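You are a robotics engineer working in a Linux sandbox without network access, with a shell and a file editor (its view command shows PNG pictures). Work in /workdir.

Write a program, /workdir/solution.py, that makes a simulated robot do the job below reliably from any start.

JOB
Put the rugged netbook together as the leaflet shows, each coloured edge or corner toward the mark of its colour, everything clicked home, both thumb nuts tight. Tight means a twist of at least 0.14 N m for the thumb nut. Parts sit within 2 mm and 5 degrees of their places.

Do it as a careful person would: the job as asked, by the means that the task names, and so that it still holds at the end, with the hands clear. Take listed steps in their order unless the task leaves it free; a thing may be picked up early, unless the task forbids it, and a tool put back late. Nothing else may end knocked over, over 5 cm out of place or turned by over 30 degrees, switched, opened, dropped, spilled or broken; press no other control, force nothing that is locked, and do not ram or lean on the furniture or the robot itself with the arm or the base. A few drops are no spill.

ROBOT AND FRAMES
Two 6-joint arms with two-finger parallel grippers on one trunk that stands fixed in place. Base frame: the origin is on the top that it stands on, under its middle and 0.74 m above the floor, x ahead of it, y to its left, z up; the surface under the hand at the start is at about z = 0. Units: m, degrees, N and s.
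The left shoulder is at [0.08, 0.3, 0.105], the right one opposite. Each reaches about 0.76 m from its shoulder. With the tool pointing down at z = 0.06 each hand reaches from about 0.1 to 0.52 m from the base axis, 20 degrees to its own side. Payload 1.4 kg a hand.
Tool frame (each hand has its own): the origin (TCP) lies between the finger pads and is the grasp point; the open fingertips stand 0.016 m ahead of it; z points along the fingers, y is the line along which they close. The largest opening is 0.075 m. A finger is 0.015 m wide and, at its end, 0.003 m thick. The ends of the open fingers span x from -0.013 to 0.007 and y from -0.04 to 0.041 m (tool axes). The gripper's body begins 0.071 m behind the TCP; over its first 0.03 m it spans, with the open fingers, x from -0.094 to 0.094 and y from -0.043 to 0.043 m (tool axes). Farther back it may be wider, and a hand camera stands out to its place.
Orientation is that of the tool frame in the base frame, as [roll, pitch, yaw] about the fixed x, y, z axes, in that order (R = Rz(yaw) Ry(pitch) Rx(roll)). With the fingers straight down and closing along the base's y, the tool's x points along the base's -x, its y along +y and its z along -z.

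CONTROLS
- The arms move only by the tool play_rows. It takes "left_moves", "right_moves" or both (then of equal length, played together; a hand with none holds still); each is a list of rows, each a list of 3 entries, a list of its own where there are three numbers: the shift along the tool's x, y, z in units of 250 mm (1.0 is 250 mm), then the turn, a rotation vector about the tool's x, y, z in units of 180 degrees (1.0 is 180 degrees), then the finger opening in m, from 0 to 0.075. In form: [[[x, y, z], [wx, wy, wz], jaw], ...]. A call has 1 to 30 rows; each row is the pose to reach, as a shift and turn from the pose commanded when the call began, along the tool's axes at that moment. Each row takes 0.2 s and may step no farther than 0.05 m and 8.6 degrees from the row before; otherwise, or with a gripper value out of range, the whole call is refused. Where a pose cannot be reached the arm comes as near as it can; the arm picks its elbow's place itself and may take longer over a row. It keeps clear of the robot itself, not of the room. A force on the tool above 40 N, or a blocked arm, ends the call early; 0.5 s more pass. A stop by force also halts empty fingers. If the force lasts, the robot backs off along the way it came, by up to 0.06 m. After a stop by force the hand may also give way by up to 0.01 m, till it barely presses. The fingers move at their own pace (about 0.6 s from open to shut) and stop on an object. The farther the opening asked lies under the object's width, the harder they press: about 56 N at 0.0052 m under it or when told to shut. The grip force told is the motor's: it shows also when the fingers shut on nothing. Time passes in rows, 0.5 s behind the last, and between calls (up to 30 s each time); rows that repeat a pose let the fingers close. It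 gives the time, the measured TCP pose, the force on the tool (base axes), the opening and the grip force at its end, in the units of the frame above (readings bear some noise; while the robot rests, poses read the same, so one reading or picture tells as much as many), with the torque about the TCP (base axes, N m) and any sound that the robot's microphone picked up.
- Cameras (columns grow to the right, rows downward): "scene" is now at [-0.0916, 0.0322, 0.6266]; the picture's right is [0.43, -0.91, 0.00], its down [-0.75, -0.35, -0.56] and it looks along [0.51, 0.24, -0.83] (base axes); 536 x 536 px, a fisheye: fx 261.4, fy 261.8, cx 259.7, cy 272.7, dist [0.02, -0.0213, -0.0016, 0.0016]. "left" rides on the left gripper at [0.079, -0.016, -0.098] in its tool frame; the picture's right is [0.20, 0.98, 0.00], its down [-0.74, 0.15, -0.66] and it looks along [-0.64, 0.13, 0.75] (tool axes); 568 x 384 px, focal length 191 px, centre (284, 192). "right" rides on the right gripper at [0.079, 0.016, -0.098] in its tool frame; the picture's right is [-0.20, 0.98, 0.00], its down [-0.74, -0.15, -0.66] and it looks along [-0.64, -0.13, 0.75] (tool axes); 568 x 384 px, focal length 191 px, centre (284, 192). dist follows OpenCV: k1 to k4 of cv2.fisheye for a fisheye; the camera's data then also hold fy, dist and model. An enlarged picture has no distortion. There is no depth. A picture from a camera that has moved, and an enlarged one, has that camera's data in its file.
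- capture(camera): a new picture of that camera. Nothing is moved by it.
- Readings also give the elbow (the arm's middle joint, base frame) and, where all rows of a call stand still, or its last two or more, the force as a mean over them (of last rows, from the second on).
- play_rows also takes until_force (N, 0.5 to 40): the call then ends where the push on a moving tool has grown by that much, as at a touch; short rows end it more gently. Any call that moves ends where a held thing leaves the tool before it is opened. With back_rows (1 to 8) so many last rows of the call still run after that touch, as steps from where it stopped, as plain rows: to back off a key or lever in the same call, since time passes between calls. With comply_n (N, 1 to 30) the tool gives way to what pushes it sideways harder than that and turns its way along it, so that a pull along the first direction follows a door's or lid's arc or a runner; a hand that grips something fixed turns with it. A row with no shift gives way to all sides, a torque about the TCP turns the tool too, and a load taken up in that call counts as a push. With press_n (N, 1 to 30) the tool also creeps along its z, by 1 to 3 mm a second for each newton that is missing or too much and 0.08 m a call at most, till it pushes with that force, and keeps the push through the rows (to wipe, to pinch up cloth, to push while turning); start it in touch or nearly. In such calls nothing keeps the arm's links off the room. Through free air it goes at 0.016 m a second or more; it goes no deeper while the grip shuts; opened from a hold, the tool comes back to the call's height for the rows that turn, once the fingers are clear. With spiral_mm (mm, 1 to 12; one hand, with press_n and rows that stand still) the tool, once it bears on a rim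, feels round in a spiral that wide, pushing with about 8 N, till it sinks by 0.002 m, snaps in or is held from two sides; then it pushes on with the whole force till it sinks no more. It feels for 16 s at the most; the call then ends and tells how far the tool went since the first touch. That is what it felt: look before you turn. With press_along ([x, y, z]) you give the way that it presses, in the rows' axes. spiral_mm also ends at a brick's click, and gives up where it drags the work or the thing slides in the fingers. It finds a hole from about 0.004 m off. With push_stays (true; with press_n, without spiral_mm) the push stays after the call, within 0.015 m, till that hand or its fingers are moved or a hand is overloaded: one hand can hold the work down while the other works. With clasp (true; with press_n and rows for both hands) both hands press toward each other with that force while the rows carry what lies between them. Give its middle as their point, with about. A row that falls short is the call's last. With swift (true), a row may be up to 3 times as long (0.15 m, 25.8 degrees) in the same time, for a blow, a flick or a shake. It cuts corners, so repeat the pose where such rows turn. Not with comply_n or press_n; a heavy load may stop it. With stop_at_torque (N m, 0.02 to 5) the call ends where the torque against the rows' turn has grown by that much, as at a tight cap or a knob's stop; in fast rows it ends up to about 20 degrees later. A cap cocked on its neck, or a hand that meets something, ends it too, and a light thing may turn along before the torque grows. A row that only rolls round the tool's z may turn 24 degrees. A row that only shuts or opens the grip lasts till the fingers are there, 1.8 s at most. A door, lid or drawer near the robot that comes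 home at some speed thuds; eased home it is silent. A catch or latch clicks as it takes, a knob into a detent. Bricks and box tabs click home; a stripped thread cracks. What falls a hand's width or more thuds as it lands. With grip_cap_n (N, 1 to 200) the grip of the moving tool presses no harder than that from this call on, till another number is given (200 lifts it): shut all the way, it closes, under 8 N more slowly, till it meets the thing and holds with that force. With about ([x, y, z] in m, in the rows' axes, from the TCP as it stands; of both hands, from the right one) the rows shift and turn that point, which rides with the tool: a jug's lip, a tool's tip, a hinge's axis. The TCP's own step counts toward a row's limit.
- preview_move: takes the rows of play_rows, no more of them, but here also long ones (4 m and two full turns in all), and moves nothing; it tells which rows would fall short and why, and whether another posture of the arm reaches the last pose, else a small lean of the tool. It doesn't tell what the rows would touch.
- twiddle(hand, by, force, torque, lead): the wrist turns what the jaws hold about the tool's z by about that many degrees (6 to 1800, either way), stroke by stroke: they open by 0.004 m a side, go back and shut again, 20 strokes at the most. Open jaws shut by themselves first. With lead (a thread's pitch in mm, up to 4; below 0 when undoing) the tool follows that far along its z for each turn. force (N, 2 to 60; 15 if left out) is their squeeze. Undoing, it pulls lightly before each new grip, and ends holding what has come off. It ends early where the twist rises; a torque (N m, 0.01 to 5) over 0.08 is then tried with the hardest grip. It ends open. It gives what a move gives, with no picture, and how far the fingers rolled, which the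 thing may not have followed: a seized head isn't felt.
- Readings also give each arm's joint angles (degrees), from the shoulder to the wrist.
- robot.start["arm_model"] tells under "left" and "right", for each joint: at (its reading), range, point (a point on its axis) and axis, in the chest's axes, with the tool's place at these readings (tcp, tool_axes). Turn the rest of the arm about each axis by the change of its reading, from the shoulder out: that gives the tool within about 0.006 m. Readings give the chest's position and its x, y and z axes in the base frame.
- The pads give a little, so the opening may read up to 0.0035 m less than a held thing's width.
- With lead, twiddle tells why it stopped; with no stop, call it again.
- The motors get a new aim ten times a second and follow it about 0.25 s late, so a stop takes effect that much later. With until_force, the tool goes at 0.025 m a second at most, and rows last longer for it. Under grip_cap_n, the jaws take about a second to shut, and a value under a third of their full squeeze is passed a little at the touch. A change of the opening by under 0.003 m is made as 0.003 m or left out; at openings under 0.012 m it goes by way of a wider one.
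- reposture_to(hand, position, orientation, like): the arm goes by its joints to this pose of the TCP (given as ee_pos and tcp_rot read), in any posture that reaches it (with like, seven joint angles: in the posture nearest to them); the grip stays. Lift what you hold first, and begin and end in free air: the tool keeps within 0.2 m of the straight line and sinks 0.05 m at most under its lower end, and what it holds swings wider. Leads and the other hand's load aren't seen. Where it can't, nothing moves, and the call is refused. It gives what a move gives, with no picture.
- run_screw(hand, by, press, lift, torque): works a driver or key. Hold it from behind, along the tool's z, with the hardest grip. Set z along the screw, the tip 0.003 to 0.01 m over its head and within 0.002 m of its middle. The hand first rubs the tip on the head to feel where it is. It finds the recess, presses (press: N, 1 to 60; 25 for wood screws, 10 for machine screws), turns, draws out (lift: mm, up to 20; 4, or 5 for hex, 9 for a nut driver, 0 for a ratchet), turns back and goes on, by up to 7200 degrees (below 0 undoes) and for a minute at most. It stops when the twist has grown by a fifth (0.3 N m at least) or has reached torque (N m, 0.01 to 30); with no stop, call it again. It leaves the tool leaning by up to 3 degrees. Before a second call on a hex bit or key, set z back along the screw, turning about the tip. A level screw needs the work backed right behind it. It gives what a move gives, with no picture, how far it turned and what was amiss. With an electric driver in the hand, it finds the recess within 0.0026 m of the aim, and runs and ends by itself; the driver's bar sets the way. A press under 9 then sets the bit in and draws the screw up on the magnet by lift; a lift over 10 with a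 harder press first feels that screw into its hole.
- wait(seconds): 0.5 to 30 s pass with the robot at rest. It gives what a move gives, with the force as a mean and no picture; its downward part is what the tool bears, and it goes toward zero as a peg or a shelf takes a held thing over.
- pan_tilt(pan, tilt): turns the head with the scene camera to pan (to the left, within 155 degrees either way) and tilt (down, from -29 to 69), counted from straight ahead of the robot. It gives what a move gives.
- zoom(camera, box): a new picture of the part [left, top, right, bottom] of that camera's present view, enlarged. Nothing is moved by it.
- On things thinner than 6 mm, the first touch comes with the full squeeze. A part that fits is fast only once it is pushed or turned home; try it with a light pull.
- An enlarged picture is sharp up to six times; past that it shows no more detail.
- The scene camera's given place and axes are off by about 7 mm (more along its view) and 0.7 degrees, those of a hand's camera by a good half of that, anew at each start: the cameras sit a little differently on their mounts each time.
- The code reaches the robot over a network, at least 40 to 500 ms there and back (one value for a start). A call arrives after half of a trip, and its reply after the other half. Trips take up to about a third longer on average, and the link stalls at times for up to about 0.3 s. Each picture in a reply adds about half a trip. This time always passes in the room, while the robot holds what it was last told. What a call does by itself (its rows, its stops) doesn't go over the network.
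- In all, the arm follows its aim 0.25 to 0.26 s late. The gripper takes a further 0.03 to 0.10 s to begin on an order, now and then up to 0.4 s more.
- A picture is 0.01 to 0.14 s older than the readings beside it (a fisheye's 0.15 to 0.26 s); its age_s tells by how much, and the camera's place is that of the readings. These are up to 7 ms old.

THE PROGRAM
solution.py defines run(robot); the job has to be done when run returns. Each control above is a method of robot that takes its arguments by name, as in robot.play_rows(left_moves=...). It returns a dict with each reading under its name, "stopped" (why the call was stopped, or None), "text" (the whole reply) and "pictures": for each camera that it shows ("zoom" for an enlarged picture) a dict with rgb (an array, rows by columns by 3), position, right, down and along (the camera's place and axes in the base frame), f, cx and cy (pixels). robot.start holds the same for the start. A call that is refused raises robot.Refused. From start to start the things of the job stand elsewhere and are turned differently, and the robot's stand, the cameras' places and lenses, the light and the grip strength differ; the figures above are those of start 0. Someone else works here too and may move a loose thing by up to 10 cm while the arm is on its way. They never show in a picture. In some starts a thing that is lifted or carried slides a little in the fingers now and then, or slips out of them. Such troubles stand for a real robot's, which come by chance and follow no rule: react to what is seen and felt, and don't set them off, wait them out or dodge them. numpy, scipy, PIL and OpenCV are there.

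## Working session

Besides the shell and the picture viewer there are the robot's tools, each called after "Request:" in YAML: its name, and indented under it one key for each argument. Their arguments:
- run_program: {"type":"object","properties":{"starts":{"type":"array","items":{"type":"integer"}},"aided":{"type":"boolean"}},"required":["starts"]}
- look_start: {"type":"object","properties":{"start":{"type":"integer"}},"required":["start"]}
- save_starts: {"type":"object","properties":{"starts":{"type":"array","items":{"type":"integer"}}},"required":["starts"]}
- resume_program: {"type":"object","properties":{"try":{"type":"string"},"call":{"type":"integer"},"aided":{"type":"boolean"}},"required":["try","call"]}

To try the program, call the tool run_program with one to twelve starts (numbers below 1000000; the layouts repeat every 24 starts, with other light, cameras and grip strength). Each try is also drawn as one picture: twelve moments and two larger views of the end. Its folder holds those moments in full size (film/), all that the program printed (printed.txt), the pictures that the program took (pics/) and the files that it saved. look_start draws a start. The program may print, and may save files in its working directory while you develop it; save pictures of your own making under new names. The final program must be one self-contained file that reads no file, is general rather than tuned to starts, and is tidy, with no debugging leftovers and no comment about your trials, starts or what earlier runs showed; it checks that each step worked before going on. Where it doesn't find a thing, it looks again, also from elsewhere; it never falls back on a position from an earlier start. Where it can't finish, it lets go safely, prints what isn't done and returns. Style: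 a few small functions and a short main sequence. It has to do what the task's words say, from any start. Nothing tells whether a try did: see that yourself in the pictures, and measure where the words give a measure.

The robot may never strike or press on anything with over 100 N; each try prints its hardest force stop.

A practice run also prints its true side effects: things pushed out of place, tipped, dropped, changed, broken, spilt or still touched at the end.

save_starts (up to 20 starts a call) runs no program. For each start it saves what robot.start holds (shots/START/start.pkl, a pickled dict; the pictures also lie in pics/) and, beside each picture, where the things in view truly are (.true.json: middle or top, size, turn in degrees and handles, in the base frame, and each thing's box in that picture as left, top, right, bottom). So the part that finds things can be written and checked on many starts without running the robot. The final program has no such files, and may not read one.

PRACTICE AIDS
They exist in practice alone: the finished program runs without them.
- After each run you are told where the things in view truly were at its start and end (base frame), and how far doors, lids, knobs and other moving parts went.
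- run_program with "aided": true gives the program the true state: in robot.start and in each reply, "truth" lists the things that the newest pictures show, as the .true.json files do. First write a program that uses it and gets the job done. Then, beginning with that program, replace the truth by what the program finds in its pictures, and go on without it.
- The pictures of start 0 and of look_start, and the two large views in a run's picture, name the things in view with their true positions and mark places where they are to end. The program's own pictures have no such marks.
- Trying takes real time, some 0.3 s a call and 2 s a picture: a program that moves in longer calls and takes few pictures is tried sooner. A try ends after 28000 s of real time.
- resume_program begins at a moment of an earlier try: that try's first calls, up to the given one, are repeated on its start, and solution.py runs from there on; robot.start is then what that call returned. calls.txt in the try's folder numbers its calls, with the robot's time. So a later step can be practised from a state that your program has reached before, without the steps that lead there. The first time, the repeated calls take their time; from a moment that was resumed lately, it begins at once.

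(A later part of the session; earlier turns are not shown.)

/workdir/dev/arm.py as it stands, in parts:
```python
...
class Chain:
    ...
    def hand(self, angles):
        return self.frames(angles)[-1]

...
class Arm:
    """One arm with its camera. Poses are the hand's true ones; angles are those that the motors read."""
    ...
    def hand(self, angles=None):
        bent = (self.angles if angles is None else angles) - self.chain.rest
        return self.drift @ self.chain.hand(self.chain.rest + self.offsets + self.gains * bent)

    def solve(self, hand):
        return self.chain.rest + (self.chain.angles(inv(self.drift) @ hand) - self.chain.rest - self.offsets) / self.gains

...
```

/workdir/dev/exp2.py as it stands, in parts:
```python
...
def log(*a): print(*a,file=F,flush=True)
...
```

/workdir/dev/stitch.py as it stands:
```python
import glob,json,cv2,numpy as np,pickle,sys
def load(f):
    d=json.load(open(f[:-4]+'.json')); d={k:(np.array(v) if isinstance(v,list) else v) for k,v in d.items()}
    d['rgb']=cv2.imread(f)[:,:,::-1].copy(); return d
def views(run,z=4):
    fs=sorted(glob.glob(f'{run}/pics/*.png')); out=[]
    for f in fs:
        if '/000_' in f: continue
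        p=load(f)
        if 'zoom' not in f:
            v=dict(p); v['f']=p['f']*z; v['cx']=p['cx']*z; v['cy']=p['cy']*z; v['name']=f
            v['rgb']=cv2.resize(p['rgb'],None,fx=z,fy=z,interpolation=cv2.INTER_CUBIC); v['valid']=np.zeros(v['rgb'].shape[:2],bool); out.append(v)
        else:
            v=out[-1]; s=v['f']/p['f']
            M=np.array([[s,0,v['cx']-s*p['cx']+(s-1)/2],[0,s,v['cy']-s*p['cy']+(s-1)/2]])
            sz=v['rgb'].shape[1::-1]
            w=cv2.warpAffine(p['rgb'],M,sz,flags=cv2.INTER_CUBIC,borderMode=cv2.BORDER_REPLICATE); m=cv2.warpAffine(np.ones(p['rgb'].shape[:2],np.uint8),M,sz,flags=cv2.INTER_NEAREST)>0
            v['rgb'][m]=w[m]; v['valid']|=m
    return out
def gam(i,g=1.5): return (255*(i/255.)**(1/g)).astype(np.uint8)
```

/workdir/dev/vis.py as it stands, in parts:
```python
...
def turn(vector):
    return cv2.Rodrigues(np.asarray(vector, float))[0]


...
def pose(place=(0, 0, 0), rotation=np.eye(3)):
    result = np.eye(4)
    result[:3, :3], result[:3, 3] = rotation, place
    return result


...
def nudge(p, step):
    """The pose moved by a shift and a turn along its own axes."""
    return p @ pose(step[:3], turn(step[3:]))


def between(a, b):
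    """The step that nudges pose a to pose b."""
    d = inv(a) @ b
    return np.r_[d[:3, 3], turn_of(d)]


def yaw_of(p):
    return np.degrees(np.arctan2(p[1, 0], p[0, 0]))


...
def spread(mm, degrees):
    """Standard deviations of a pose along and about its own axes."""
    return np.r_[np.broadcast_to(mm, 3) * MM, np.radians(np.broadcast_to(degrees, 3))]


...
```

```bash
cd /workdir; cat dev/shapes.py; cat dev/arm.py
```

```text
from vis import *


# ---------------------------------------------------------------- the netbook and its parts
# The netbook's frame lies on the middle of the mainboard, with y toward the battery bay. Each part's frame lies
# under its middle (the heat sink's under its plate), turned as the part sits in the netbook.

BOARD, GREEN, DARK, BLACK, GREY = (25, 85, 45), (40, 90, 55), (40, 40, 42), (15, 15, 15), (76, 77, 81)
WHITE, CREAM, STEEL, COPPER, TAN = (190, 190, 188), (160, 157, 145), (130, 130, 130), (150, 85, 40), (160, 135, 85)
YELLOW, ORANGE, RED, NAVY, PURPLE = (175, 145, 35), (195, 95, 25), (160, 30, 35), (35, 62, 115), (62, 40, 95)
RIM, FLOOR = 15.1, -21.1
STUDS = [(36.8, 70.05), (36.8, -70.05)]
PEGS = [(-140, -68), (-140, 120), (140, -68), (140, 120)]


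def holes(places, width, top, colour=BLACK):
    return [disc(x, y, width, top, top + 0.05, colour) for x, y in places]


NETBOOK = Shape([
    slab(-130, 130, -82, 82, FLOOR, 0, BOARD, False), slab(-105.8, 105.8, 85.1, 135.6, FLOOR, -3.1, GREY),
    slab(-152.7, -124.9, -84.2, 135.6, FLOOR, RIM, GREY), slab(124.9, 152.7, -84.2, 135.6, FLOOR, RIM, GREY),
    slab(-124.9, 124.9, -84.2, -79.4, FLOOR, RIM, GREY), slab(-124.9, 124.9, 79.3, 85.1, FLOOR, RIM, GREY),
    slab(-124.9, -105.8, 85.1, 135.6, FLOOR, RIM, GREY), slab(105.8, 124.9, 85.1, 135.6, FLOOR, RIM, GREY),
    slab(128.8, 149.4, -4.7, 56.9, RIM, RIM + 0.15, WHITE), slab(47.9, 80.8, 80.3, 85.6, RIM, RIM + 0.3, ORANGE),
    box(-16.42, 46.5, 33.6, 33.6, 0, 2, TAN), prism([[-46.15, 64.7], [-34.5, 76.3], [-46.15, 76.3]], 0, 0.2, WHITE),
    box(81.8, 51.66, 34.9, 5.1, 0, 0.55, ORANGE), box(107.9, 67, 6.1, 10.2, 0, 0.55, RED),
    disc(33.74, 39.37, 16.3, 0, 2.5, DARK),
    box(-4.14, 11.95, 57.3, 4.1, 0, 2, YELLOW), box(-4.14, -1.45, 61.3, 22.7, 0, 1.95, DARK),
    box(-4.14, -33.08, 57.3, 4.1, 0, 2, YELLOW), box(-4.14, -46.47, 61.3, 22.7, 0, 1.95, DARK),
    box(-81.9, -14.27, 20.4, 4.1, 0, 2, YELLOW), box(-81.9, -27.1, 24.4, 21.6, 0, 1.95, DARK),
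    *[box(x, y, side, side, 0, 0.9, DARK)
      for x, y, side in [(-97.1, 66.95, 10.1), (61.3, 62.9, 9.1), (-51.2, -23, 8.1), (42.9, -14.85, 12.2)]],
    *[disc(x, y, 12.3, 0, 15.4, GREY) for x, y in STUDS], *[disc(x, y, 5.1, 15.4, 25.6, (160,) * 3) for x, y in STUDS],
    *[disc(x, y, 7, RIM, 18.8, (55,) * 3) for x, y in PEGS]], 2 * MM)

SHAPES = {
    'fan': Shape([box(0, 0, 50, 50, 0, 10.9, DARK), disc(0, 0, 18.2, 10.9, 11.2, STEEL),
                  *holes([(21.3, 21.3), (-21.3, -21.3)], 4.3, 10.9)], MM),
    'processor': Shape([box(0, 0, 35, 35, 0, 1.8, GREEN), box(0, 0, 24, 24, 1.8, 3, STEEL),
                        prism([[-17.1, 7.3], [-7.3, 17.1], [-17.1, 17.1]], 1.8, 1.95, WHITE)], MM),
    'heat sink': Shape([box(0, 0, 62, 41, 0, 3, COPPER), *holes([(24.5, 14.3), (-24.5, -14.3)], 4, 3),
                        slab(-5, 15, -3.8, 3.8, 3, 6, COPPER, False), slab(-104.1, -24, 8.5, 16.1, 3, 6, COPPER),
                        slab(-104.1, -96.5, -3.7, 8.5, 3, 6, COPPER), slab(-104.5, -91.3, -51, -3.7, -2.6, 7.9, COPPER)]),
    'clip': Shape([box(0, 0, 66, 9, 0, 2, STEEL), *holes([(28.37, 0), (-28.37, 0)], 4.2, 2, PINK)], MM),
    'coin cell': Shape([disc(0, 0, 20, 0, 3.2, STEEL)], MM),
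    'wireless card': Shape([box(0, 0, 30, 26.9, 0, 1.3, PURPLE), slab(-13.1, 13.1, 9.1, 13.4, 1.3, 1.45, YELLOW),
                            box(0, -2, 24, 18, 1.3, 3.2, STEEL), box(0, -2, 20.1, 13.1, 3.2, 3.3, WHITE)], MM),
    'memory': Shape([box(0, 0, 68, 29.9, 0, 1.4, NAVY), slab(-31.3, 31.3, 11.05, 14.85, 1.4, 1.55, YELLOW),
                     *[box(x, -1.7, 11.1, 14.1, 1.4, 2.8, DARK) for x in (-22.2, -8.05, 8.05, 22.2)],
                     box(-15.1, -1.7, 24.3, 10.3, 2.8, 2.9, WHITE)], MM),
    'speaker': Shape([box(0, 0, 56, 15.8, 0, 12, DARK), disc(0, 0, 29, 12, 12.2, STEEL, depth=11.2),
                      *holes([(24.3, 0), (-24.3, 0)], 4.1, 12)], MM),
    'inlet': Shape([box(0, 0, 13.8, 16, 0, 12, CREAM), slab(2.75, 6.85, -7.3, 7.3, 12, 12.1, RED)], 0.7 * MM),
    'disk': Shape([box(0, 0, 54, 78.3, 0, 8.8, STEEL), box(0, -8, 44.2, 40, 8.8, 8.9, WHITE),
                   slab(-20, 20, 36.2, 39.2, 8.8, 9.1, ORANGE)]),
    'cover': Shape([box(0, 0, 250, 164, 0, 2, GREY), box(0, 0, 129, 11, 2, 12, GREY),
                    slab(-77.3, -21.2, -58.4, -33.7, 2, 2.1, WHITE), *holes(STUDS, 7, 2, BLUE),
                    *[box(-79.7, 27 + 5 * k, 40, 2.2, 2, 2.1, BLACK) for k in range(-3, 4)]], 2 * MM),
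    'nut': Shape([disc(0, 0, 19.9, 0, 9, BLUE, False), disc(0, 0, 19.9, 9, 9.1, STEEL),
                  *holes([(0, 0)], 5.65, 9.1, (40, 55, 70))], MM),
    'battery': Shape([box(0, 0, 206, 47.4, 0, 20, DARK), slab(-81, -20.7, -12.8, -4.9, 20, 20.1, WHITE),
                      slab(47.5, 80.9, -24, -21.2, 1, 20.3, ORANGE)], 2 * MM),
    'foot': Shape([disc(0, 0, 18, 0, 11.5, ORANGE), disc(0, 0, 15, 11.5, 13, ORANGE)], MM),
}


def fingers(width):
    """Both fingers in the hand's frame at this opening (m)."""
    levels = [(0, 6, -0.15, 2.93), (26.3, 29.3, 0.75, 7.54), (66, 64.2, 3.34, 24.3)]
    blocks = []
    for side in (1, -1):
        rings = [oblong(-6, back, *sorted(side * (width / MM / 2 + np.array(faces)))) for _, back, *faces in levels]
        blocks += [block(rings[k], rings[k + 1], levels[k][0], levels[k + 1][0], (60, 60, 60)) for k in (0, 1)]
    return Shape(blocks, MM)
from shapes import *


# ---------------------------------------------------------------- the arms
# An arm's six angles: heading, upper arm, forearm and wrist pitch, wrist lean, roll. The hand's frame lies between
# the ends of the fingertips, with z up along the fingers, y along their closing line and the camera toward -x.

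AXES = np.array([[0, 0, 1], [0, 1, 0], [0, 1, 0], [0, 1, 0], [1, 0, 0], [0, 0, 1]], float)
HAND_IN_TOOL = pose((1 * MM, 0, 16 * MM), np.diag([-1.0, 1, -1]))
STIFFNESS = np.array([80, 80, 80, 10, 10, 10])
PLAY = np.radians([0.32, 1.05, 0.9, 0.72, 0.86, 0.72])
WIDE, CRUISE = 0.075, 0.08


class Chain:
    """The geometry of one arm."""

    def __init__(self, start, side):
        model, used = start['arm_model'][side], [0, 1, 3, 4, 5, 6]
        points, axes = np.array(model['point'])[used] + start['chest position'], np.array(model['axis'])[used]
        hand = pose(np.add(model['tcp'], start['chest position']), np.array(model['tool_axes']).T) @ HAND_IN_TOOL
        wrist = points[5] + axes[5] * (axes[5] @ (points[4] - points[5]))
        lengths = np.linalg.norm(np.diff([*points[1:4], wrist], axis=0), axis=1)
        self.links = np.array([[*points[0, :2], points[1, 2]], [np.linalg.norm((points[1] - points[0])[:2]), 0, 0],
                               UP * lengths[0], UP * lengths[1], -UP * lengths[2], 0 * UP, -apply(inv(hand), wrist)])
        self.rest = self.angles(hand)
        signs = np.sign((self.jacobian(self.rest)[3:].T * axes).sum(1))
        ranges = np.array(model['range'])[used] - np.array(model['at'])[used, None]
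        self.limits = np.sort(self.rest[:, None] + signs[:, None] * np.radians(ranges)).T

    def frames(self, angles):
        steps = [pose(link, turn(axis * angle)) for link, axis, angle in zip(self.links, AXES, angles)]
        return list(accumulate([*steps, pose(self.links[6])], np.matmul))

    def hand(self, angles):
        return self.frames(angles)[-1]

    def jacobian(self, angles):
        *joints, hand = self.frames(angles)
        axes = np.array([joint[:3, :3] @ axis for joint, axis in zip(joints, AXES)])
        return np.c_[np.cross(axes, hand[:3, 3] - np.array(joints)[:, :3, 3]), axes].T

    def angles(self, hand):
        """The angles for one hand pose or an array of them; NaN where the arm is too short."""
        x, y, z = np.moveaxis(hand[..., :3, 3] - hand[..., :3, :3] @ self.links[6] - self.links[0], -1, 0)
        heading = np.arctan2(y, x)
        cos, sin = np.cos(heading)[..., None], np.sin(heading)[..., None]
        ahead, aside = cos * hand[..., 0, :3] + sin * hand[..., 1, :3], cos * hand[..., 1, :3] - sin * hand[..., 0, :3]
        pitch = np.arctan2(ahead[..., 2], hand[..., 2, 2])
        upper, fore, drop = self.links[2:5, 2]
        out, high = np.hypot(x, y) - self.links[1, 0] - drop * np.sin(pitch), z - drop * np.cos(pitch)
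        bend = (out ** 2 + high ** 2 - upper ** 2 - fore ** 2) / (2 * upper * fore)
        elbow = np.arccos(np.where(np.abs(bend) < 1, bend, np.nan))
        shoulder = np.arctan2(out, high) - np.arctan2(fore * np.sin(elbow), upper + fore * np.cos(elbow))
        return np.stack([heading, shoulder, elbow, pitch - shoulder - elbow, -np.arcsin(np.clip(aside[..., 2], -1, 1)),
                         np.arctan2(aside[..., 0], aside[..., 1])], -1)

    def room(self, angles):
        """How many degrees the angles keep from their limits."""
        return np.degrees(np.nan_to_num(np.minimum(angles - self.limits[0], self.limits[1] - angles), nan=-1).min(-1))


class Arm:
    """One arm with its camera. Poses are the hand's true ones; angles are those that the motors read."""

    def __init__(self, robot, side):
        self.robot, self.side, self.chain = robot, side, Chain(robot.start, side)
        self.offsets, self.gains, self.drift = np.zeros(6), np.ones(6), np.eye(4)
        self.play, self.sag = PLAY.copy(), np.zeros(6)
        self.jaw = WIDE
        self.read(robot.start)
        self.command = self.angles
        self.mount = self.told_mount = inv(self.hand()) @ View(robot.start['pictures'][side]).told

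    def read(self, reply):
        self.reply, self.width = reply, reply[self.side + '_width']
        rotation = Rotation.from_euler('xyz', reply[self.side + '_tcp_rot'], degrees=True).as_matrix()
        self.angles = self.chain.angles(pose(reply[self.side + '_ee_pos'], rotation) @ HAND_IN_TOOL)
        return reply

    def hand(self, angles=None):
        bent = (self.angles if angles is None else angles) - self.chain.rest
        return self.drift @ self.chain.hand(self.chain.rest + self.offsets + self.gains * bent)

    def solve(self, hand):
        return self.chain.rest + (self.chain.angles(inv(self.drift) @ hand) - self.chain.rest - self.offsets) / self.gains

    def send(self, commands, rests=2, **options):
        """Plays the commanded angles as rows."""
        steps = [self.command]
        for command in commands:
            command = np.clip(command, *(self.chain.limits + [[0.01], [-0.01]]))
            gap = between(self.chain.hand(steps[-1]), self.chain.hand(command))
            count = int(max(np.linalg.norm(gap[:3]) / 0.042, np.linalg.norm(gap[3:]) / 0.13)) + 1
            steps += list(np.linspace(steps[-1], command, count + 1)[1:])
        steps = steps[1:] + steps[-1:] * rests
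        for first in range(0, len(steps), 30):
            origin = self.chain.hand(self.command) @ inv(HAND_IN_TOOL)
            moves = [between(origin, self.chain.hand(step) @ inv(HAND_IN_TOOL)) for step in steps[first:first + 30]]
            rows = [[(move[:3] / 0.25).tolist(), (move[3:] / np.pi).tolist(), float(self.jaw)] for move in moves]
            self.read(self.robot.play_rows(**{self.side + '_moves': rows}, **options))
            self.command = steps[first:first + 30][-1]
            if self.reply['stopped']:
                print('STOP', self.reply['text'])
                self.command = self.angles
                return

    def follow(self, path, least=0.1, **options):
        """Leads the joints through these angles, each commanded ahead by its friction."""
        at, commands, way = self.angles, [], np.zeros(6)
        for angles in path:
            moving = np.abs(angles - at) > np.radians(least)
            turned = np.where(moving, np.sign(angles - at), way)
            if (turned != way).any() and len(path) > 1:
                commands.append(at + self.sag + turned * self.play * 0.8)
            at, way = np.where(moving, angles, at), turned
            commands.append(at + self.sag + way * self.play)
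        before = self.angles
        self.send(commands, **options)
        self.miss, self.way, self.moved = at - self.angles, way, np.abs(self.angles - before)

    def move(self, hand, step=0.02, **options):
        """Moves the hand along a straight line."""
        here = self.hand()
        count = int(np.linalg.norm(between(here, hand) * [1, 1, 1, 0.2, 0.2, 0.2]) / step) + 1
        self.follow([self.reach(nudge(here, between(here, hand) * k / count)) for k in range(1, count + 1)], **options)

    def reach(self, hand):
        """The angles for this pose or, if it lies too far out, for its place with the fingers leaning outward."""
        across = np.cross(unit((hand[:3, 3] - self.chain.links[0]) * [1, 1, 0]), UP)
        leaning = [pose(hand[:3, 3], turn(across * np.radians(lean)) @ hand[:3, :3]) for lean in range(70)]
        angles = self.solve(np.array(leaning))
        room = self.chain.room(np.c_[angles[:, :5], np.zeros(70)])
        return angles[np.argmax(room > min(2, room.max() - 0.1))]

    def travel(self, hand, height=CRUISE):
        """Rises, swings over and comes down to the pose, unless that lies higher."""
        here = self.hand()
        ends = [pose([*end[:2, 3], max(end[2, 3], height)], end[:3, :3]) for end in (here, hand)]
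        if here[2, 3] < height - 0.01:
            self.move(ends[0], rests=0)
        first, last = map(self.reach, ends)
        path = []
        for share in np.linspace(0, 1, int(np.abs((last - first) * [1.4, 1.4, 1.4, 1, 1, 1]).max() / 0.12) + 2)[1:]:
            passing = self.hand(first + share * (last - first))
            passing[2, 3] = ends[0][2, 3] + share * (ends[1][2, 3] - ends[0][2, 3])
            path.append(self.reach(passing))
        self.follow(path, rests=3 * int(hand[2, 3] >= height))
        if hand[2, 3] < height:
            self.move(hand)

    def grip(self, opening, rests=3, **options):
        self.jaw = min(opening, WIDE)
        self.send([self.command], rests, **options)

    def look(self, point=None, zoom=1.0):
        """A picture by the hand's camera, enlarged about a point."""
        if zoom > 1:
            seen = apply(inv(self.hand() @ self.mount), point)
            lens = self.robot.start['pictures'][self.side]
            centre = np.array([lens['cx'], lens['cy']])
            middle = np.clip(centre + lens['f'] * seen[:2] / seen[2], centre / zoom, 2 * centre - centre / zoom)
            reply = self.robot.zoom(camera=self.side, box=[*(middle - centre / zoom).tolist(), *(middle + centre / zoom).tolist()])
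        else:
            reply = self.robot.capture(camera=self.side)
        view = View(*reply['pictures'].values())
        self.angles = self.chain.angles(view.told @ inv(self.told_mount))
        view.place, view.blind = self.hand() @ self.mount, [(fingers(self.width), inv(self.mount))]
        return view
```

```bash
cd /workdir; cat dev/calib.py; cat dev/exp2.py; cat dev/tools.py; cat dev/mont.py; cat runs/012_start6/log.txt
```

```text
from scipy.optimize import least_squares
from arm import *


# ---------------------------------------------------------------- calibration

def find_fingers(arm):
    """Finds where the camera sits relative to the fingertips."""
    tips = guess = inv(arm.mount)
    for zoom, reaches in ((1.5, (10, 8, 6, 4, 2, 1)), (3, (1.5, 1, 0.6))):
        view = arm.look(arm.hand()[:3, 3] + 0.012 * UP, zoom)
        tips, share, _ = fit([view], fingers(arm.width), guess, spread(5, 0.4), reaches=reaches, start=tips)
        arm.mount = inv(tips)
    return share


def viewpoints(arm, netbook, count):
    """Hand poses of varied posture from which the camera overlooks the netbook."""
    found = []
    for x, y, yaw, lean in product(np.arange(0.18, 0.39, 0.04), np.arange(-0.24, 0.25, 0.04), range(-180, 180, 30), (0, -15)):
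        hand = flat(x, netbook[1, 3] + y, CRUISE, yaw) @ pose(rotation=turn([0, np.radians(lean), 0]))
        seen, angles = apply(inv(hand @ arm.mount), netbook[:3, 3]), arm.solve(hand)
        apart = np.linalg.norm(hand[:2, 3] - arm.chain.links[0, :2] * [1, -1])
        if arm.chain.room(angles) > 3 and seen[2] > 0.85 * np.linalg.norm(seen) and apart > 0.3:
            found.append((seen[2], angles))
    nearest = min(distance for distance, _ in found)
    found = np.array([angles for distance, angles in found if distance < nearest + 0.1])
    chosen = [found[np.abs(found - arm.angles).max(1).argmin()]]
    while len(chosen) < count:
        gaps = np.linalg.norm((found[:, None] - chosen) * [1, 1.5, 1.5, 2, 2, 0.6], axis=2).min(1)
        chosen.append(found[gaps.argmax()])
    return [arm.hand(angles) for angles in sorted(chosen, key=lambda angles: angles[5])]


def sight_netbook(arm, netbook):
    """One wide look at the netbook from an arm that isn't calibrated yet."""
    view = arm.look()
    _, guess = search([view], NETBOOK, inv(view.place) @ netbook, 0.05, range(-9, 10, 3), view.blind)
    place, share, covariance = fit([view], NETBOOK, guess, spread(10, 3), view.blind, reaches=(10, 8, 6, 4, 2, 1, 1))
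    return arm, arm.angles, place, share, covariance


def calibrate(arms, netbook, sightings):
    """Fits the joints' errors and the netbook's place to the sightings."""
    def adopt(values):
        for arm, errors in zip(arms, values[3:].reshape(2, 2, 6)):
            arm.offsets, arm.gains = errors[0] * np.radians(1.5), 1 + errors[1] * 0.012
        return netbook @ flat(*values[:2] * 0.03, 0, values[2] * 3)

    def misses(values):
        place = adopt(values)
        return np.concatenate([values, *[
            np.linalg.solve(np.linalg.cholesky(covariance + np.diag(spread(0.4, 0.12) ** 2)),
                            between(seen, inv(arm.hand(angles) @ arm.mount) @ place))
            for arm, angles, seen, share, covariance in sightings if share > 0.55]])

    return adopt(least_squares(misses, np.zeros(27), loss='soft_l1', f_scale=2, max_nfev=12).x)
import sys; sys.path.insert(0,'/workdir/dev')
from calib import *
import pickle,time
np.set_printoptions(precision=2,suppress=True,linewidth=200)
LOG=[]; F=open('log.txt','w')
def log(*a): print(*a,file=F,flush=True)
def note(A,tag,**kw):
    LOG.append(dict(tag=tag,side=A.side,a=A.angles,c=A.command,r={k:v for k,v in A.reply.items() if k!='pictures'},**kw))
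def tiles(robot,tag):
    out=[]
    for u in (170,260,350):
        for v in (215,305):
            r=robot.zoom(camera='scene',box=[u-60,v-60,u+60,v+60]); p=r['pictures']['zoom']; out.append(p)
            LOG.append(dict(tag=tag,pic=p,r={k:v for k,v in r.items() if k!='pictures'}))
    return out
def run(robot):
    arms=[Arm(robot,s) for s in('left','right')]
    robot.pan_tilt(pan=12,tilt=52); robot.wait(seconds=.5)
    tiles(robot,'scene0')
    for A,sg in zip(arms,(1,-1)):
        log(A.side,'fingers',find_fingers(A),A.mount[:3,3]*1e3)
        A.park=flat(.06,.3*sg,.1,70*sg)@flat(.17); A.travel(A.park)
    V=[View(p) for p in tiles(robot,'scene1')]
    sc,g=search(V,NETBOOK,inv(V[0].told)@flat(.29,.12,.021,-90),.16,range(-12,13,4))
    N=V[0].told@g; log('scene',sc,N[:3,3],yaw_of(N))
    S=[]
    for A in arms:
        for H in viewpoints(A,N,7):
            A.travel(H); S.append(sight_netbook(A,N)); log(A.side,'%.2f'%S[-1][3],np.degrees(A.angles),np.degrees(A.miss),A.reply['t'])
        A.travel(A.park)
    N=calibrate(arms,N,S); log('N',N[:3,3]*1e3,yaw_of(N))
    for A in arms: log(np.degrees(A.offsets),(A.gains-1)*100)
    for A,a,seen,sh,cov in S: log(A.side,between(seen,inv(A.hand(a)@A.mount)@N)*[1e3,1e3,1e3,57.3,57.3,57.3])
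    LOG.append(dict(tag='S',S=[(s[0].side,s[0].mount,*s[1:]) for s in S],N=N))
    # touch the right rail with both arms
    for A in arms:
        P=apply(N,np.array([139,-35,RIM])*MM); head=np.degrees(np.arctan2(*(P-A.chain.links[0])[1::-1]))
        H=flat(*P,head+30)
        if A.chain.room(A.solve(flat(z=.01)@H))<3: continue
        A.jaw=0.0; A.travel(flat(z=.015)@H)
        def see(tag):
            v=A.look(H[:3,3],1.5); pl,sh,cov=fit([v],NETBOOK,inv(v.place)@N,spread(5,1),v.blind,reaches=(4,2,1,1))
            hand=inv(pl)@inv(A.mount); note(A,tag,hand=hand,model=inv(N)@A.hand())
            log(tag,A.side,'%.2f'%sh,'seen',hand[:3,3]*1e3,np.degrees(turn_of(hand@inv(inv(N)@H))),'model',(inv(N)@A.hand())[:3,3]*1e3,'lag',np.degrees(A.command-A.angles),A.reply[A.side+'_ft_force'])
        see('hover')
        A.move(flat(z=-.003)@H,step=.005); see('touch')
        base=A.angles; J=A.chain.jacobian(base)
        for f in (5,10,20,28):
            A.send([base+J[:3].T@[0,0,-f]/STIFFNESS],rests=4); log(A.reply.get(A.side+'_mean force')); see('push%d'%f)
            if A.reply['stopped']: break
        A.send([base]); A.travel(A.park)
    # park turned the other way for more scene tiles
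    pickle.dump(LOG,open('log.pkl','wb'))
import sys; sys.path.insert(0,'/workdir/dev')
from vis import *
import pickle, json, glob
from stitch import load, gam
def draw(view,scene,backdrop=(np.nan,)*3,s=2,others=(),rot=True):
    im=cv2.resize(gam(np.clip(view.rgb,0,255)),None,fx=s,fy=s,interpolation=cv2.INTER_CUBIC)[:,:,::-1].copy()
    for k,(sh,pl) in enumerate(scene):
        idx,n,ch=expected_edges(view,sh,pl,[x for j,x in enumerate(scene) if j!=k]+list(others),backdrop,3000)
        px=(view.pixels(apply(pl,sh.edges[idx,:3]))+.5)*s-.5
        for p in px: cv2.circle(im,tuple(int(v) for v in np.round(p*16)),12,[(255,0,255),(0,255,255),(255,255,0)][k%3],-1,cv2.LINE_AA,4)
    return im[::-1,::-1].copy() if rot else im
def fit_params(build,p0,data,reaches=(2,1,.6,.5),backdrop=(np.nan,)*3,sig=3.,free_pose=None,spacing=1.0137*MM,quiet=False):
    """build(p)->prisms; data: list of [views, place, others, guess]; joint fit of parameters (mm) and, optionally, poses"""
    names=list(p0); p=dict(p0); n=len(names); N=n+(6*len(data) if free_pose is not None else 0)
    for reach in reaches:
        cache={}
        def shape_for(arg):
            if arg not in cache:
                bl=(lambda p:build(p)) if arg is None else (lambda p:build(p,arg))
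                sh=Shape(bl(p),spacing); dP=[]
                for k in names:
                    for eps in (1e-4,-1e-4):
                        s2=Shape(bl({**p,k:p[k]+eps}),spacing)
                        if len(s2.edges)==len(sh.edges) and np.abs(s2.edges[:,:3]-sh.edges[:,:3]).max()<1e-5: break
                    else: raise Exception(k)
                    dP.append((s2.edges[:,:3]-sh.edges[:,:3])/eps)
                cache[arg]=sh,np.array(dP)
            return cache[arg]
        J=[];O=[];W=[];S=[]
        for di,(views,place,others,_) in enumerate(data):
            for v in views:
                sh,dP=shape_for(getattr(v,'arg',None))
                idx,nr,ch=expected_edges(v,sh,place,others,backdrop,2500)
                if len(idx)<2: continue
                pts=sh.edges[idx,:3]; seen=apply(place,pts); span=max(2,int(round(reach*MM*v.f/np.median(seen[:,2]))))
                o,w=edge_candidates(v,v.pixels(seen),nr,ch,span); sl=edge_slopes(v,place,pts,nr)
                j=np.zeros((len(idx),N)); j[:,:n]=np.einsum('kij,ij->ik',dP[:,idx],sl[:,:3])
                if free_pose is not None: j[:,n+6*di:n+6*di+6]=sl
                J.append(j);O.append(o);W.append(w);S.append(np.full(len(idx),span))
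        J,O,W,S=map(np.concatenate,(J,O,W,S))
        sg=np.array([sig.get(k,3.) if isinstance(sig,dict) else sig for k in names])
        prior=np.diag(np.r_[sg**-2.,np.tile(free_pose**-2.,len(data)) if free_pose is not None else []])
        back=np.r_[[p0[k]-p[k] for k in names],np.concatenate([between(d[1],d[3]) for d in data]) if free_pose is not None else []]
        step=np.zeros(N)
        for width in np.geomspace(.6,.15,8):
            m=O-(J@step)[:,None]; sc=np.maximum(width*S,.8)[:,None]; b=W/(1+(m/sc)**2)**2; pk=b.argmax(1)[:,None]
            w=np.take_along_axis(b,pk,1)[:,0]/(4*sc[:,0]**2); H=prior+(J.T*w)@J
            step=np.linalg.solve(H,prior@back+J.T@(w*np.take_along_axis(O,pk,1)[:,0]))
        for i,k in enumerate(names): p[k]+=step[i]
        if free_pose is not None:
            for di,d in enumerate(data): d[1]=nudge(d[1],step[n+6*di:n+6*di+6])
    sd=np.sqrt(np.diag(np.linalg.inv(H)))
    if not quiet: print(' '.join(f'{k}={p[k]:.2f}'+('' if sd[i]<.15 else f'(±{sd[i]:.1f})') for i,k in enumerate(names)),'| share %.2f n %d'%(np.mean(((np.abs(m)<1.3)&(W>.1)).any(1)),len(W)))
    return p
def groups(run):
    """pictures of a run, grouped by camera pose"""
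    out=[]
    for f in sorted(glob.glob(f'{run}/pics/*.png')):
        if '/000_' in f or 'scene' in f: continue
        p=load(f); v=View(p); v.name=f
        if 'zoom' in f and out and np.abs(out[-1][0].told-v.told).max()<2e-3: out[-1].append(v)
        else: out.append([v])
    return out
import sys,glob
from PIL import Image, ImageDraw
def mont(fs,out,cols=3,rot=False,gain=1.0,scale=1):
    ims=[Image.open(f).convert('RGB') for f in fs]
    if scale!=1: ims=[i.resize((int(i.width*scale),int(i.height*scale)),Image.LANCZOS) for i in ims]
    w=max(i.width for i in ims);h=max(i.height for i in ims)
    rows=(len(ims)+cols-1)//cols
    M=Image.new('RGB',(w*cols,h*rows))
    for k,(i,f) in enumerate(zip(ims,fs)):
        if rot: i=i.rotate(180)
        if gain!=1: i=i.point(lambda v:min(255,int(255*(v/255)**(1/gain))))
        ImageDraw.Draw(i).text((2,2),f.split('/')[-1],fill=(255,255,0))
        M.paste(i,(w*(k%cols),h*(k//cols)))
    M.save(out)
if __name__=='__main__':
    import argparse
    a=argparse.ArgumentParser(); a.add_argument('fs',nargs='+'); a.add_argument('-o',default='/workdir/tmp/m0.png'); a.add_argument('-c',type=int,default=3); a.add_argument('-r',action='store_true'); a.add_argument('-g',type=float,default=1); a.add_argument('-s',type=float,default=1)
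    a=a.parse_args(); mont(a.fs,a.o,a.c,a.r,a.g,a.s)
left fingers 0.8309178743961353 [-75.46 -19.37 109.58]
right fingers 0.9448818897637795 [-86.29  17.47 118.63]
scene 0.7750256 [ 0.28 -0.    0.02] -90.0
left 0.91 [ -42.14   14.14   80.56  -89.89  -14.37 -108.8 ] [ 0.33 -0.37  0.01  0.37  0.   -0.03] 31.3
left 0.42 [ -45.08   -8.96  105.56  -96.61   -0.17 -105.03] [-0.16  0.16 -0.21  0.04  0.    0.26] 35.1
left 0.87 [-56.34  38.72  45.03 -84.02  -0.21 -93.71] [-0.02  0.23 -0.12  0.2   0.02 -0.  ] 41.5
left 0.96 [ -26.64    5.19   91.52 -108.86   -8.05  -32.39] [ 0.29 -0.01 -0.38 -0.03 -0.29 -0.41] 48.2
left 0.95 [ -60.22   23.24   68.35 -104.76    7.64   29.05] [ 0.28 -0.06  0.18 -0.05 -0.27  0.03] 52.6
left 0.96 [-47.69  33.98  51.56 -81.06  14.16 108.38] [ 0.04  0.25  0.05  0.02  0.04 -0.18] 60.6
left 0.95 [-50.54   4.27  92.77 -97.26  -0.01 110.81] [-0.   -0.13  0.21  0.23 -0.01 -0.24] 66.0
right 0.94 [  50.43    3.13   94.41  -97.01    1.36 -110.41] [-0.05  0.05 -0.37 -0.11 -1.46  0.03] 80.6
right 0.97 [  47.41   32.47   54.35  -82.35  -14.2  -107.85] [-0.06  0.52 -0.81  0.47 -0.16 -0.08] 85.0
right 0.96 [ 45.18  28.34  62.59 -90.2    0.15 -14.71] [-0.05 -0.46 -0.01 -0.27 -0.14 -0.35] 91.3
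right 0.96 [  32.02    8.92   87.09 -108.97    6.98   27.24] [ 0.07 -0.04 -0.04 -0.31  0.12  0.08] 95.3
right 0.92 [ 48.7   42.75  38.5  -81.22   0.14  71.75] [-0.08  0.64 -0.95  0.3  -0.   -0.32] 99.8
right 0.96 [ 41.1    1.    94.75 -90.54  14.34 109.49] [-0.08  0.27  0.15 -0.48  0.02  0.17] 105.0
right 0.93 [ 65.59  22.79  70.12 -92.82   0.15 114.79] [-0.15 -0.29  0.13  0.16  0.   -0.15] 108.6
N [282.74   9.01  21.  ] -87.3935003968916
[ 1.91 -0.04  0.49  3.64  0.61 -3.17] [-0.3   0.32  0.53 -1.22 -0.68 -0.21]
[ 2.29 -0.25  0.22 -1.56 -0.27  1.56] [ 0.06  1.18 -0.15 -1.18 -0.62 -0.08]
left [-0.62  3.02 -0.29  0.11 -0.12  0.43]
left [-21.35   0.34  -1.23   0.55  -6.57  -1.34]
left [-0.42  2.25  0.15  0.1   0.62  0.34]
left [-1.96 -0.34  0.94 -0.14  0.07  0.18]
left [ 0.59 -2.16  0.19 -0.25  0.2   0.41]
left [ 2.83  0.15  0.24  0.12 -0.01  0.58]
left [ 0.29 -0.48 -0.1   0.13 -0.    0.76]
right [-1.1  -0.9   0.14 -0.06 -0.11 -0.16]
right [-6.4   0.24  0.04  0.18  0.22 -0.05]
right [-0.42 -1.03  0.17 -0.12 -0.21 -0.09]
right [ 1.71 -0.86  1.23 -0.   -0.05  0.38]
right [ 0.43  2.47  0.67  0.09 -0.13 -0.19]
right [ 1.51  1.53  0.49  0.18 -0.06  0.16]
right [ 0.11 -0.04 -1.64  0.25 -0.73 -0.02]
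hover right 0.87 seen [141.86 -39.37  29.06] [-0.55 -0.42  0.2 ] model [140.28 -36.93  28.61] lag [-0.39  0.79  0.73 -0.98 -0.89  0.66] [-0.2, 1.7, 2.3]
touch right 0.80 seen [143.13 -40.63  19.13] [-1.07 -1.01  0.18] model [140.98 -38.63  18.4 ] lag [-0.04  0.86  2.36 -3.49 -0.13  0.07] [1.6, 2.4, 11.0]
[0.49, 0.76, 6.46]
push5 right 0.81 seen [143.12 -40.61  19.14] [-1.06 -1.    0.16] model [140.72 -38.97  18.63] lag [-0.04  0.85  0.68 -1.62  0.4   0.04] [0.0, 1.1, 5.7]
[-0.59, 0.19, 9.14]
push10 right 0.82 seen [143.15 -40.58  19.07] [-1.05 -0.96  0.17] model [140.56 -39.22  18.6 ] lag [-0.03  1.64  1.37 -3.23  0.8   0.09] [-1.2, 0.7, 9.2]
[-1.0, -0.68, 17.33]
push20 right 0.63 seen [139.42 -40.29  18.52] [-0.88 -1.14  0.22] model [139.62 -39.83  18.09] lag [-0.22  3.17  2.69 -6.29  1.69  0.27] [0.4, -1.1, 18.6]
[-1.73, -0.36, 25.58]
push28 right 0.82 seen [143.14 -40.53  19.03] [-1.06 -0.97  0.17] model [139.67 -39.71  17.73] lag [-0.14  4.37  3.78 -8.79  2.4   0.34] [-2.2, -0.8, 26.0]
```

```bash
cd /workdir; cat > dev/an012.py <<'EOF'
import sys; sys.path.insert(0,'/workdir/dev')
from calib import *
import pickle
np.set_printoptions(precision=2,suppress=True,linewidth=200)
L=pickle.load(open('runs/012_start6/log.pkl','rb'))
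E=[e for e in L if e['tag']=='S'][0]
start=pickle.load(open('shots/6/start.pkl','rb'))
class R: pass
R.start=start
arms={s:Arm(R,s) for s in('left','right')}
print(arms['left'].chain.links*1e3)
S=[s for s in E['S'] if s[4]>.55]
M0={s[0]:s[1] for s in S}
for side in M0: print(side,'told',arms[side].told_mount[:3,3]*1e3,'found',M0[side][:3,3]*1e3,np.degrees(between(arms[side].told_mount,M0[side])[3:]))
N0=E['N']
def go(msd,rsd,nfev=60,zsd=1e-3,tsd=1e-3):
    def adopt(v):
        for k,(side,A) in enumerate(arms.items()):
            e=v[6+18*k:24+18*k].reshape(3,6)
            A.offsets,A.gains=e[0]*np.radians(1.5),1+e[1]*.012
            A.mount=pose(e[2,:3]*msd*MM)@M0[side]@pose(rotation=turn(e[2,3:]*np.radians(rsd)))
        return nudge(N0,v[:6]*[.03,.03,zsd*MM,np.radians(tsd),np.radians(tsd),.05])
    def res(v,raw=False):
        N=adopt(v)
        r=[between(seen,inv(arms[side].hand(a)@arms[side].mount)@N) for side,m,a,seen,sh,cov in S]
        if raw: return np.array(r)*[1e3,1e3,1e3,57.3,57.3,57.3]
        return np.concatenate([v,*[np.linalg.solve(np.linalg.cholesky(s[5]+np.diag(spread(.4,.12)**2)),x) for s,x in zip(S,r)]])
    o=least_squares(res,np.zeros(42),max_nfev=nfev); v=o.x; N=adopt(v)
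    print('cost %.1f'%o.cost,o.nfev,'N',N[:3,3]*1e3,yaw_of(N),'rms',res(v,True).std(0))
    for side,A in arms.items(): print(side,np.degrees(A.offsets),(A.gains-1)*100,'mount',A.mount[:3,3]*1e3,'d',(A.mount-M0[side])[:3,3]*1e3,np.degrees(between(M0[side],A.mount)[3:]))
    return res(v,True)
go(1e-3,1e-3); print(go(5,1e-3)); print(go(5,1))
EOF
python dev/an012.py; cat dev/an009c.py | head -80
```

```text
[[  60.    299.9   104.8 ]
 [  20.      0.      0.  ]
 [   0.      0.    264.04]
 [   0.      0.    252.22]
 [  -0.     -0.    -74.  ]
 [   0.      0.      0.  ]
 [ -44.98    0.04 -182.38]]
left told [-77.15 -16.01 112.71] found [-75.46 -19.37 109.58] [-0.12  0.06 -0.07]
right told [-76.92  16.86 113.16] found [-86.29  17.47 118.63] [-0.14  0.12 -0.21]
cost 182.0 7 N [283.45   9.2   21.  ] -87.66151796448327 rms [1.26 1.   0.78 0.17 0.34 0.16]
left [ 2.11  0.24  0.04  3.85  0.62 -3.17] [-0.21  0.66  0.61 -2.79 -3.26 -0.08] mount [-75.46 -19.37 109.58] d [-0. -0.  0.] [ 0. -0. -0.]
right [ 2.45  0.14 -0.37 -1.42 -0.19  1.39] [-0.44  1.7   0.21 -3.08 -3.82  0.02] mount [-86.29  17.47 118.63] d [-0.  0.  0.] [0. 0. 0.]
cost 91.5 8 N [282.11   9.74  21.  ] -87.62078358360758 rms [0.7  0.61 0.73 0.16 0.25 0.16]
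left [ 2.09  0.02  1.19  3.04  0.61 -2.98] [-0.02  0.94  0.94 -0.54 -0.47 -0.04] mount [-77.02 -19.45 113.49] d [-1.55 -0.09  3.92] [ 0. -0. -0.]
right [ 2.43  0.21  0.36 -2.1  -0.2   1.13] [ 0.14  2.2   0.85 -0.93 -0.68  0.04] mount [-88.1   17.79 122.72] d [-1.81  0.32  4.09] [0. 0. 0.]
[[ 0.6   0.64 -0.32  0.24 -0.2   0.12]
 [-0.39  0.2  -0.26  0.2   0.46  0.05]
 [-0.21 -0.08  0.49 -0.1   0.09 -0.29]
 [ 1.   -0.49  0.11 -0.23  0.2  -0.07]
 [-0.17  0.25  0.49  0.13 -0.14 -0.05]
 [-0.7  -0.51 -0.62  0.16 -0.08  0.12]
 [-0.01 -0.31 -0.56  0.11 -0.04  0.01]
 [-1.65  0.4   0.54  0.18  0.14  0.1 ]
 [ 0.37  0.17 -0.04  0.01 -0.19 -0.04]
 [ 0.27  0.51  0.82  0.22 -0.11  0.35]
 [ 0.94  1.12  0.97  0.17 -0.16 -0.26]
 [-0.57 -0.51  0.38  0.37  0.04  0.05]
 [ 0.47 -1.33 -1.9   0.37 -0.66 -0.16]]
cost 86.2 7 N [282.36   9.5   21.  ] -87.63934095161827 rms [0.7  0.59 0.76 0.12 0.23 0.16]
left [ 2.13  0.09  1.57  2.6   0.59 -2.2 ] [ 0.04  0.94  1.06  0.27  0.68 -0.05] mount [-76.56 -17.52 116.09] d [-1.09  1.85  6.51] [ 0.28 -0.54  0.6 ]
right [ 2.35  0.21  0.5  -2.23 -0.19  0.86] [ 0.18  2.2   0.86 -0.75 -0.47  0.04] mount [-87.95  16.98 123.4 ] d [-1.66 -0.49  4.77] [ 0.08  0.22 -0.22]
[[ 0.53  0.68 -0.23  0.16 -0.26  0.12]
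 [-0.47  0.12 -0.26  0.02  0.26  0.07]
 [-0.05 -0.06  0.53  0.01  0.02 -0.26]
 [ 0.9  -0.49  0.08 -0.1   0.16 -0.07]
 [-0.11  0.21  0.36  0.16 -0.03 -0.01]
 [-0.75 -0.37 -0.87  0.24  0.21  0.12]
 [ 0.03 -0.29 -0.6   0.11 -0.14 -0.  ]
 [-1.69  0.37  0.52  0.19  0.09  0.08]
 [ 0.39  0.13 -0.06  0.09 -0.2  -0.04]
 [ 0.22  0.54  0.82  0.25 -0.09  0.34]
 [ 0.95  1.08  0.94  0.17 -0.08 -0.26]
 [-0.55 -0.46  0.44  0.34  0.07  0.05]
 [ 0.51 -1.33 -1.95  0.3  -0.64 -0.16]]
from tools import *
from kin import Kin,Rot
np.set_printoptions(precision=2,suppress=True,linewidth=200)
D=pickle.load(open('../tmp/cal009.pkl','rb'))
def rd(r,h): return pose(r[h+'_ee_pos'],Rot.from_euler('xyz',r[h+'_tcp_rot'],degrees=True).as_matrix())
for st in (1,):
  rows=D[st][0]
  s=pickle.load(open(f'../runs/009_start{st}/start.pkl','rb'))
  for h in ('left','right'):
    m0=inv(rd(s,h))@View(s['pictures'][h]).told; print(m0[:3,3]*1e3,np.degrees(turn_of(m0)))
    for r in rows:
      if r['h']==h:
        m=inv(rd(r['r'],h))@r['told']; print(h,m[:3,3]*1e3,np.degrees(turn_of(m@inv(m0))),r['r'][h+'_joint angles'][-1])
for st in range(20):
  s=pickle.load(open(f'../shots/{st}/start.pkl','rb'))
  print(st,end=' ')
  for h in ('left','right'):
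    m0=inv(rd(s,h))@View(s['pictures'][h]).told; print(m0[:3,3]*1e3,np.degrees(turn_of(m0)),s['pictures'][h]['f'],end=' ')
  print(np.array(s['pictures']['scene']['position']), s['arm_model']['left']['point'][0],s['chest position'])
```

```bash
cd /workdir; cat dev/fing2.py; ls runs/008_start0 runs/008_start0/pics | head -60; cat runs/008_start0/printed.txt | head -30
```

```text
from fing1 import *
def build(p,w):
    lv=[(16,7,p['xb0'],p['yi0'],p['yo0']),(p['z1'],p['xf1'],p['xb1'],p['yi1'],p['yo1']),(-50,p['xf2'],p['xb2'],p['yi2'],p['yo2'])]
    out=[]
    for sg in(1,-1):
        R=[oblong(xb,xf,*sorted([sg*(w/2+yi),sg*(w/2+yo)])) for z,xf,xb,yi,yo in lv]
        out+=[block(R[1],R[0],lv[1][0],lv[0][0],(60,60,60)),block(R[2],R[1],lv[2][0],lv[1][0],(60,60,60))]
    return out
p=dict(xb0=-5.1,yi0=0,yo0=2.95,z1=-10.8,xf1=7.2,xb1=-28,yi1=.8,yo1=7.5,xf2=7.3,xb2=-61,yi2=3.2,yo2=23.7)
for d in data: d[0]=d[0][:3]
p=fit_params(build,p,data,reaches=(3,2,1.5,1,.6,.5,.5,.5),free_pose=spread(5,.4),sig=5.)
for d,h in zip(data,M): print(h,(inv(d[1])[:3,3]-M[h][:3,3])*1e3,np.degrees(turn_of(inv(d[1])@inv(M[h]))))
sh=Shape(build(p,75),MM)
R={h:[] for h in M}
for st in range(20):
    s=pickle.load(open(f'../shots/{st}/start.pkl','rb'))
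    for h in M:
        v=View(s['pictures'][h]); g=inv(M[h])
        pl,share,cov=fit([v],sh,g,spread(5,.4),reaches=(10,8,6,4,2,1,1))
        e=np.r_[(inv(pl)[:3,3]-M[h][:3,3])*1e3,np.degrees(turn_of(inv(pl)@inv(M[h])))]; R[h].append(e)
        print(st,h,e,'%.2f'%share,np.sqrt(np.diag(cov))[:3]*1e3,end=' | ')
    print()
for h in M: print(np.median(R[h],0),np.std(R[h],0))
runs/008_start0:
calls.txt
film
film.png
log.pkl
pics
printed.txt
solution.py

runs/008_start0/pics:
000_left.json
000_left.png
000_right.json
000_right.png
000_scene.json
000_scene.png
002_left.json
002_left.png
003_zoom.json
003_zoom.png
005_left.json
005_left.png
006_zoom.json
006_zoom.png
009_left.json
009_left.png
010_zoom.json
010_zoom.png
012_left.json
012_left.png
013_zoom.json
013_zoom.png
015_right.json
015_right.png
016_zoom.json
016_zoom.png
019_right.json
019_right.png
020_zoom.json
020_zoom.png
022_right.json
022_right.png
023_zoom.json
023_zoom.png
025_right.json
025_right.png
026_zoom.json
026_zoom.png
030_left.json
030_left.png
032_left.json
032_left.png
034_left.json
034_left.png
036_left.json
036_left.png
038_left.json
038_left.png
041_left.json
041_left.png
 left t 15.6 err [-1.9  0.5 -3.5] [-0.2  2.1 -1.5] F [4.2, -3.5, 1.8] w 0.0747 [26.  16.3 92.8 72.8 89.  24.5]
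 left t 61.1 err [3.4 3.2 0.7] [-0.1 -1.8 -0.9] F [-4.1, 3.4, -2.0] w 0.0747 [38.8 19.5 84.7 74.3 91.  37.9]
 left t 61.9 err [0.5 4.4 0.8] [ 0.3 -1.1 -0.4] F [-4.0, 2.7, -2.2] w 0.0747 [38.9 19.5 84.6 75.2 90.9 38.5]
 right t 65.1 err [ 1.3 -5.5 -2.1] [-1.6  1.6 -2.1] F [4.6, 1.3, 2.7] w 0.075 [ 34.8   1.9  85.5  72.   63.  -47.5]
 left t 67.6 err [ 0.   1.4 -3.7] [ 1.3  0.6 -1.8] F [3.0, -4.2, 1.4] w 0.0747 [36.3 12.8 94.4 74.  90.7 94.5]
 right t 68.4 err [ 1.4 -4.5 -2.2] [-1.3  1.2 -1.3] F [3.2, 1.8, 2.6] w 0.075 [ 34.9   1.8  85.6  71.9  62.7 -48.4]
```

```bash
cd /workdir; cat dev/fing1.py; cat runs/008_start0/calls.txt | head -30 | cut -c1-200
```

```text
from tools import *
from shapes import *
from kin import Rot
np.set_printoptions(precision=2,suppress=True,linewidth=200)
L=pickle.load(open('../runs/008_start0/log.pkl','rb'))
M={'left':pose(np.array([79,-16,-98])*MM,turn(np.radians([-34.33,-27.97,74.68]))),'right':pose(np.array([79,16,-98])*MM,turn(np.radians([-29.5,-36.24,96.8])))}
F=[e for e in L if e['tag']=='finger']
def build(p,w):
    lv=[(16,7,p['xb0'],0,p['yo0']),(p['z1'],p['xf1'],p['xb1'],p['yi1'],p['yo1']),(-42,p['xf2'],p['xb2'],p['yi2'],p['yo2'])]
    out=[]
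    for sg in(1,-1):
        R=[oblong(xb,xf,*sorted([sg*(w/2+yi),sg*(w/2+yo)])) for z,xf,xb,yi,yo in lv]
        out+=[block(R[1],R[0],lv[1][0],lv[0][0],(60,60,60)),block(R[2],R[1],lv[2][0],lv[1][0],(60,60,60))]
    return out
p=dict(xb0=-5,yo0=2.2,z1=-10,xf1=7.5,xb1=-20,yi1=.2,yo1=6.5,xf2=9,xb2=-42,yi2=1.2,yo2=22)
data=[]
for h,d in(('left',[-3.8,-3.5,10]),('right',[-2.6,3.5,1.8])):
    vs=[]
    for e in F:
        if e['h']==h:
            v=View(e['zoom']); v.arg=e['r'][h+'_width']*1e3; vs.append(v)
    g=inv(pose(np.array(d)*MM)@M[h]); data.append([vs,g,[],g])
if __name__=='__main__':
  def show():
    ims=[draw(v,[(Shape(build(p,v.arg),MM),d[1])],s=1) for d in data for v in d[0]]
    cv2.imwrite('../tmp/m0.png',np.vstack([np.hstack(ims[i:i+3]+[ims[0]*0]*(3-len(ims[i:i+3]))) for i in range(0,8,3)]))
  p=fit_params(build,p,data,reaches=(3,2,1.5,1,.6,.5),free_pose=spread(5,.4),sig=5.)
  for d,h in zip(data,M): print(h,(inv(d[1])[:3,3]-M[h][:3,3])*1e3,np.degrees(turn_of(inv(d[1])@inv(M[h]))))
  show()
1 1.4 s play_rows
2 1.5 s capture
3 1.6 s zoom
4 3.2 s play_rows
5 3.3 s capture
6 3.4 s zoom
7 5.0 s play_rows
8 5.1 s capture
9 5.2 s zoom
10 6.8 s play_rows
11 6.9 s capture
12 7.0 s zoom
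13 8.4 s play_rows
14 8.5 s capture
15 8.6 s zoom
16 10.2 s play_rows
17 10.3 s capture
18 10.4 s zoom
19 12.0 s play_rows
20 12.1 s capture
21 12.2 s zoom
22 13.8 s play_rows
23 13.9 s capture
24 14.0 s zoom
25 15.6 s play_rows
26 16.5 s play_rows
27 16.6 s capture
28 17.4 s play_rows
29 17.4 s capture
30 18.3 s play_rows
```

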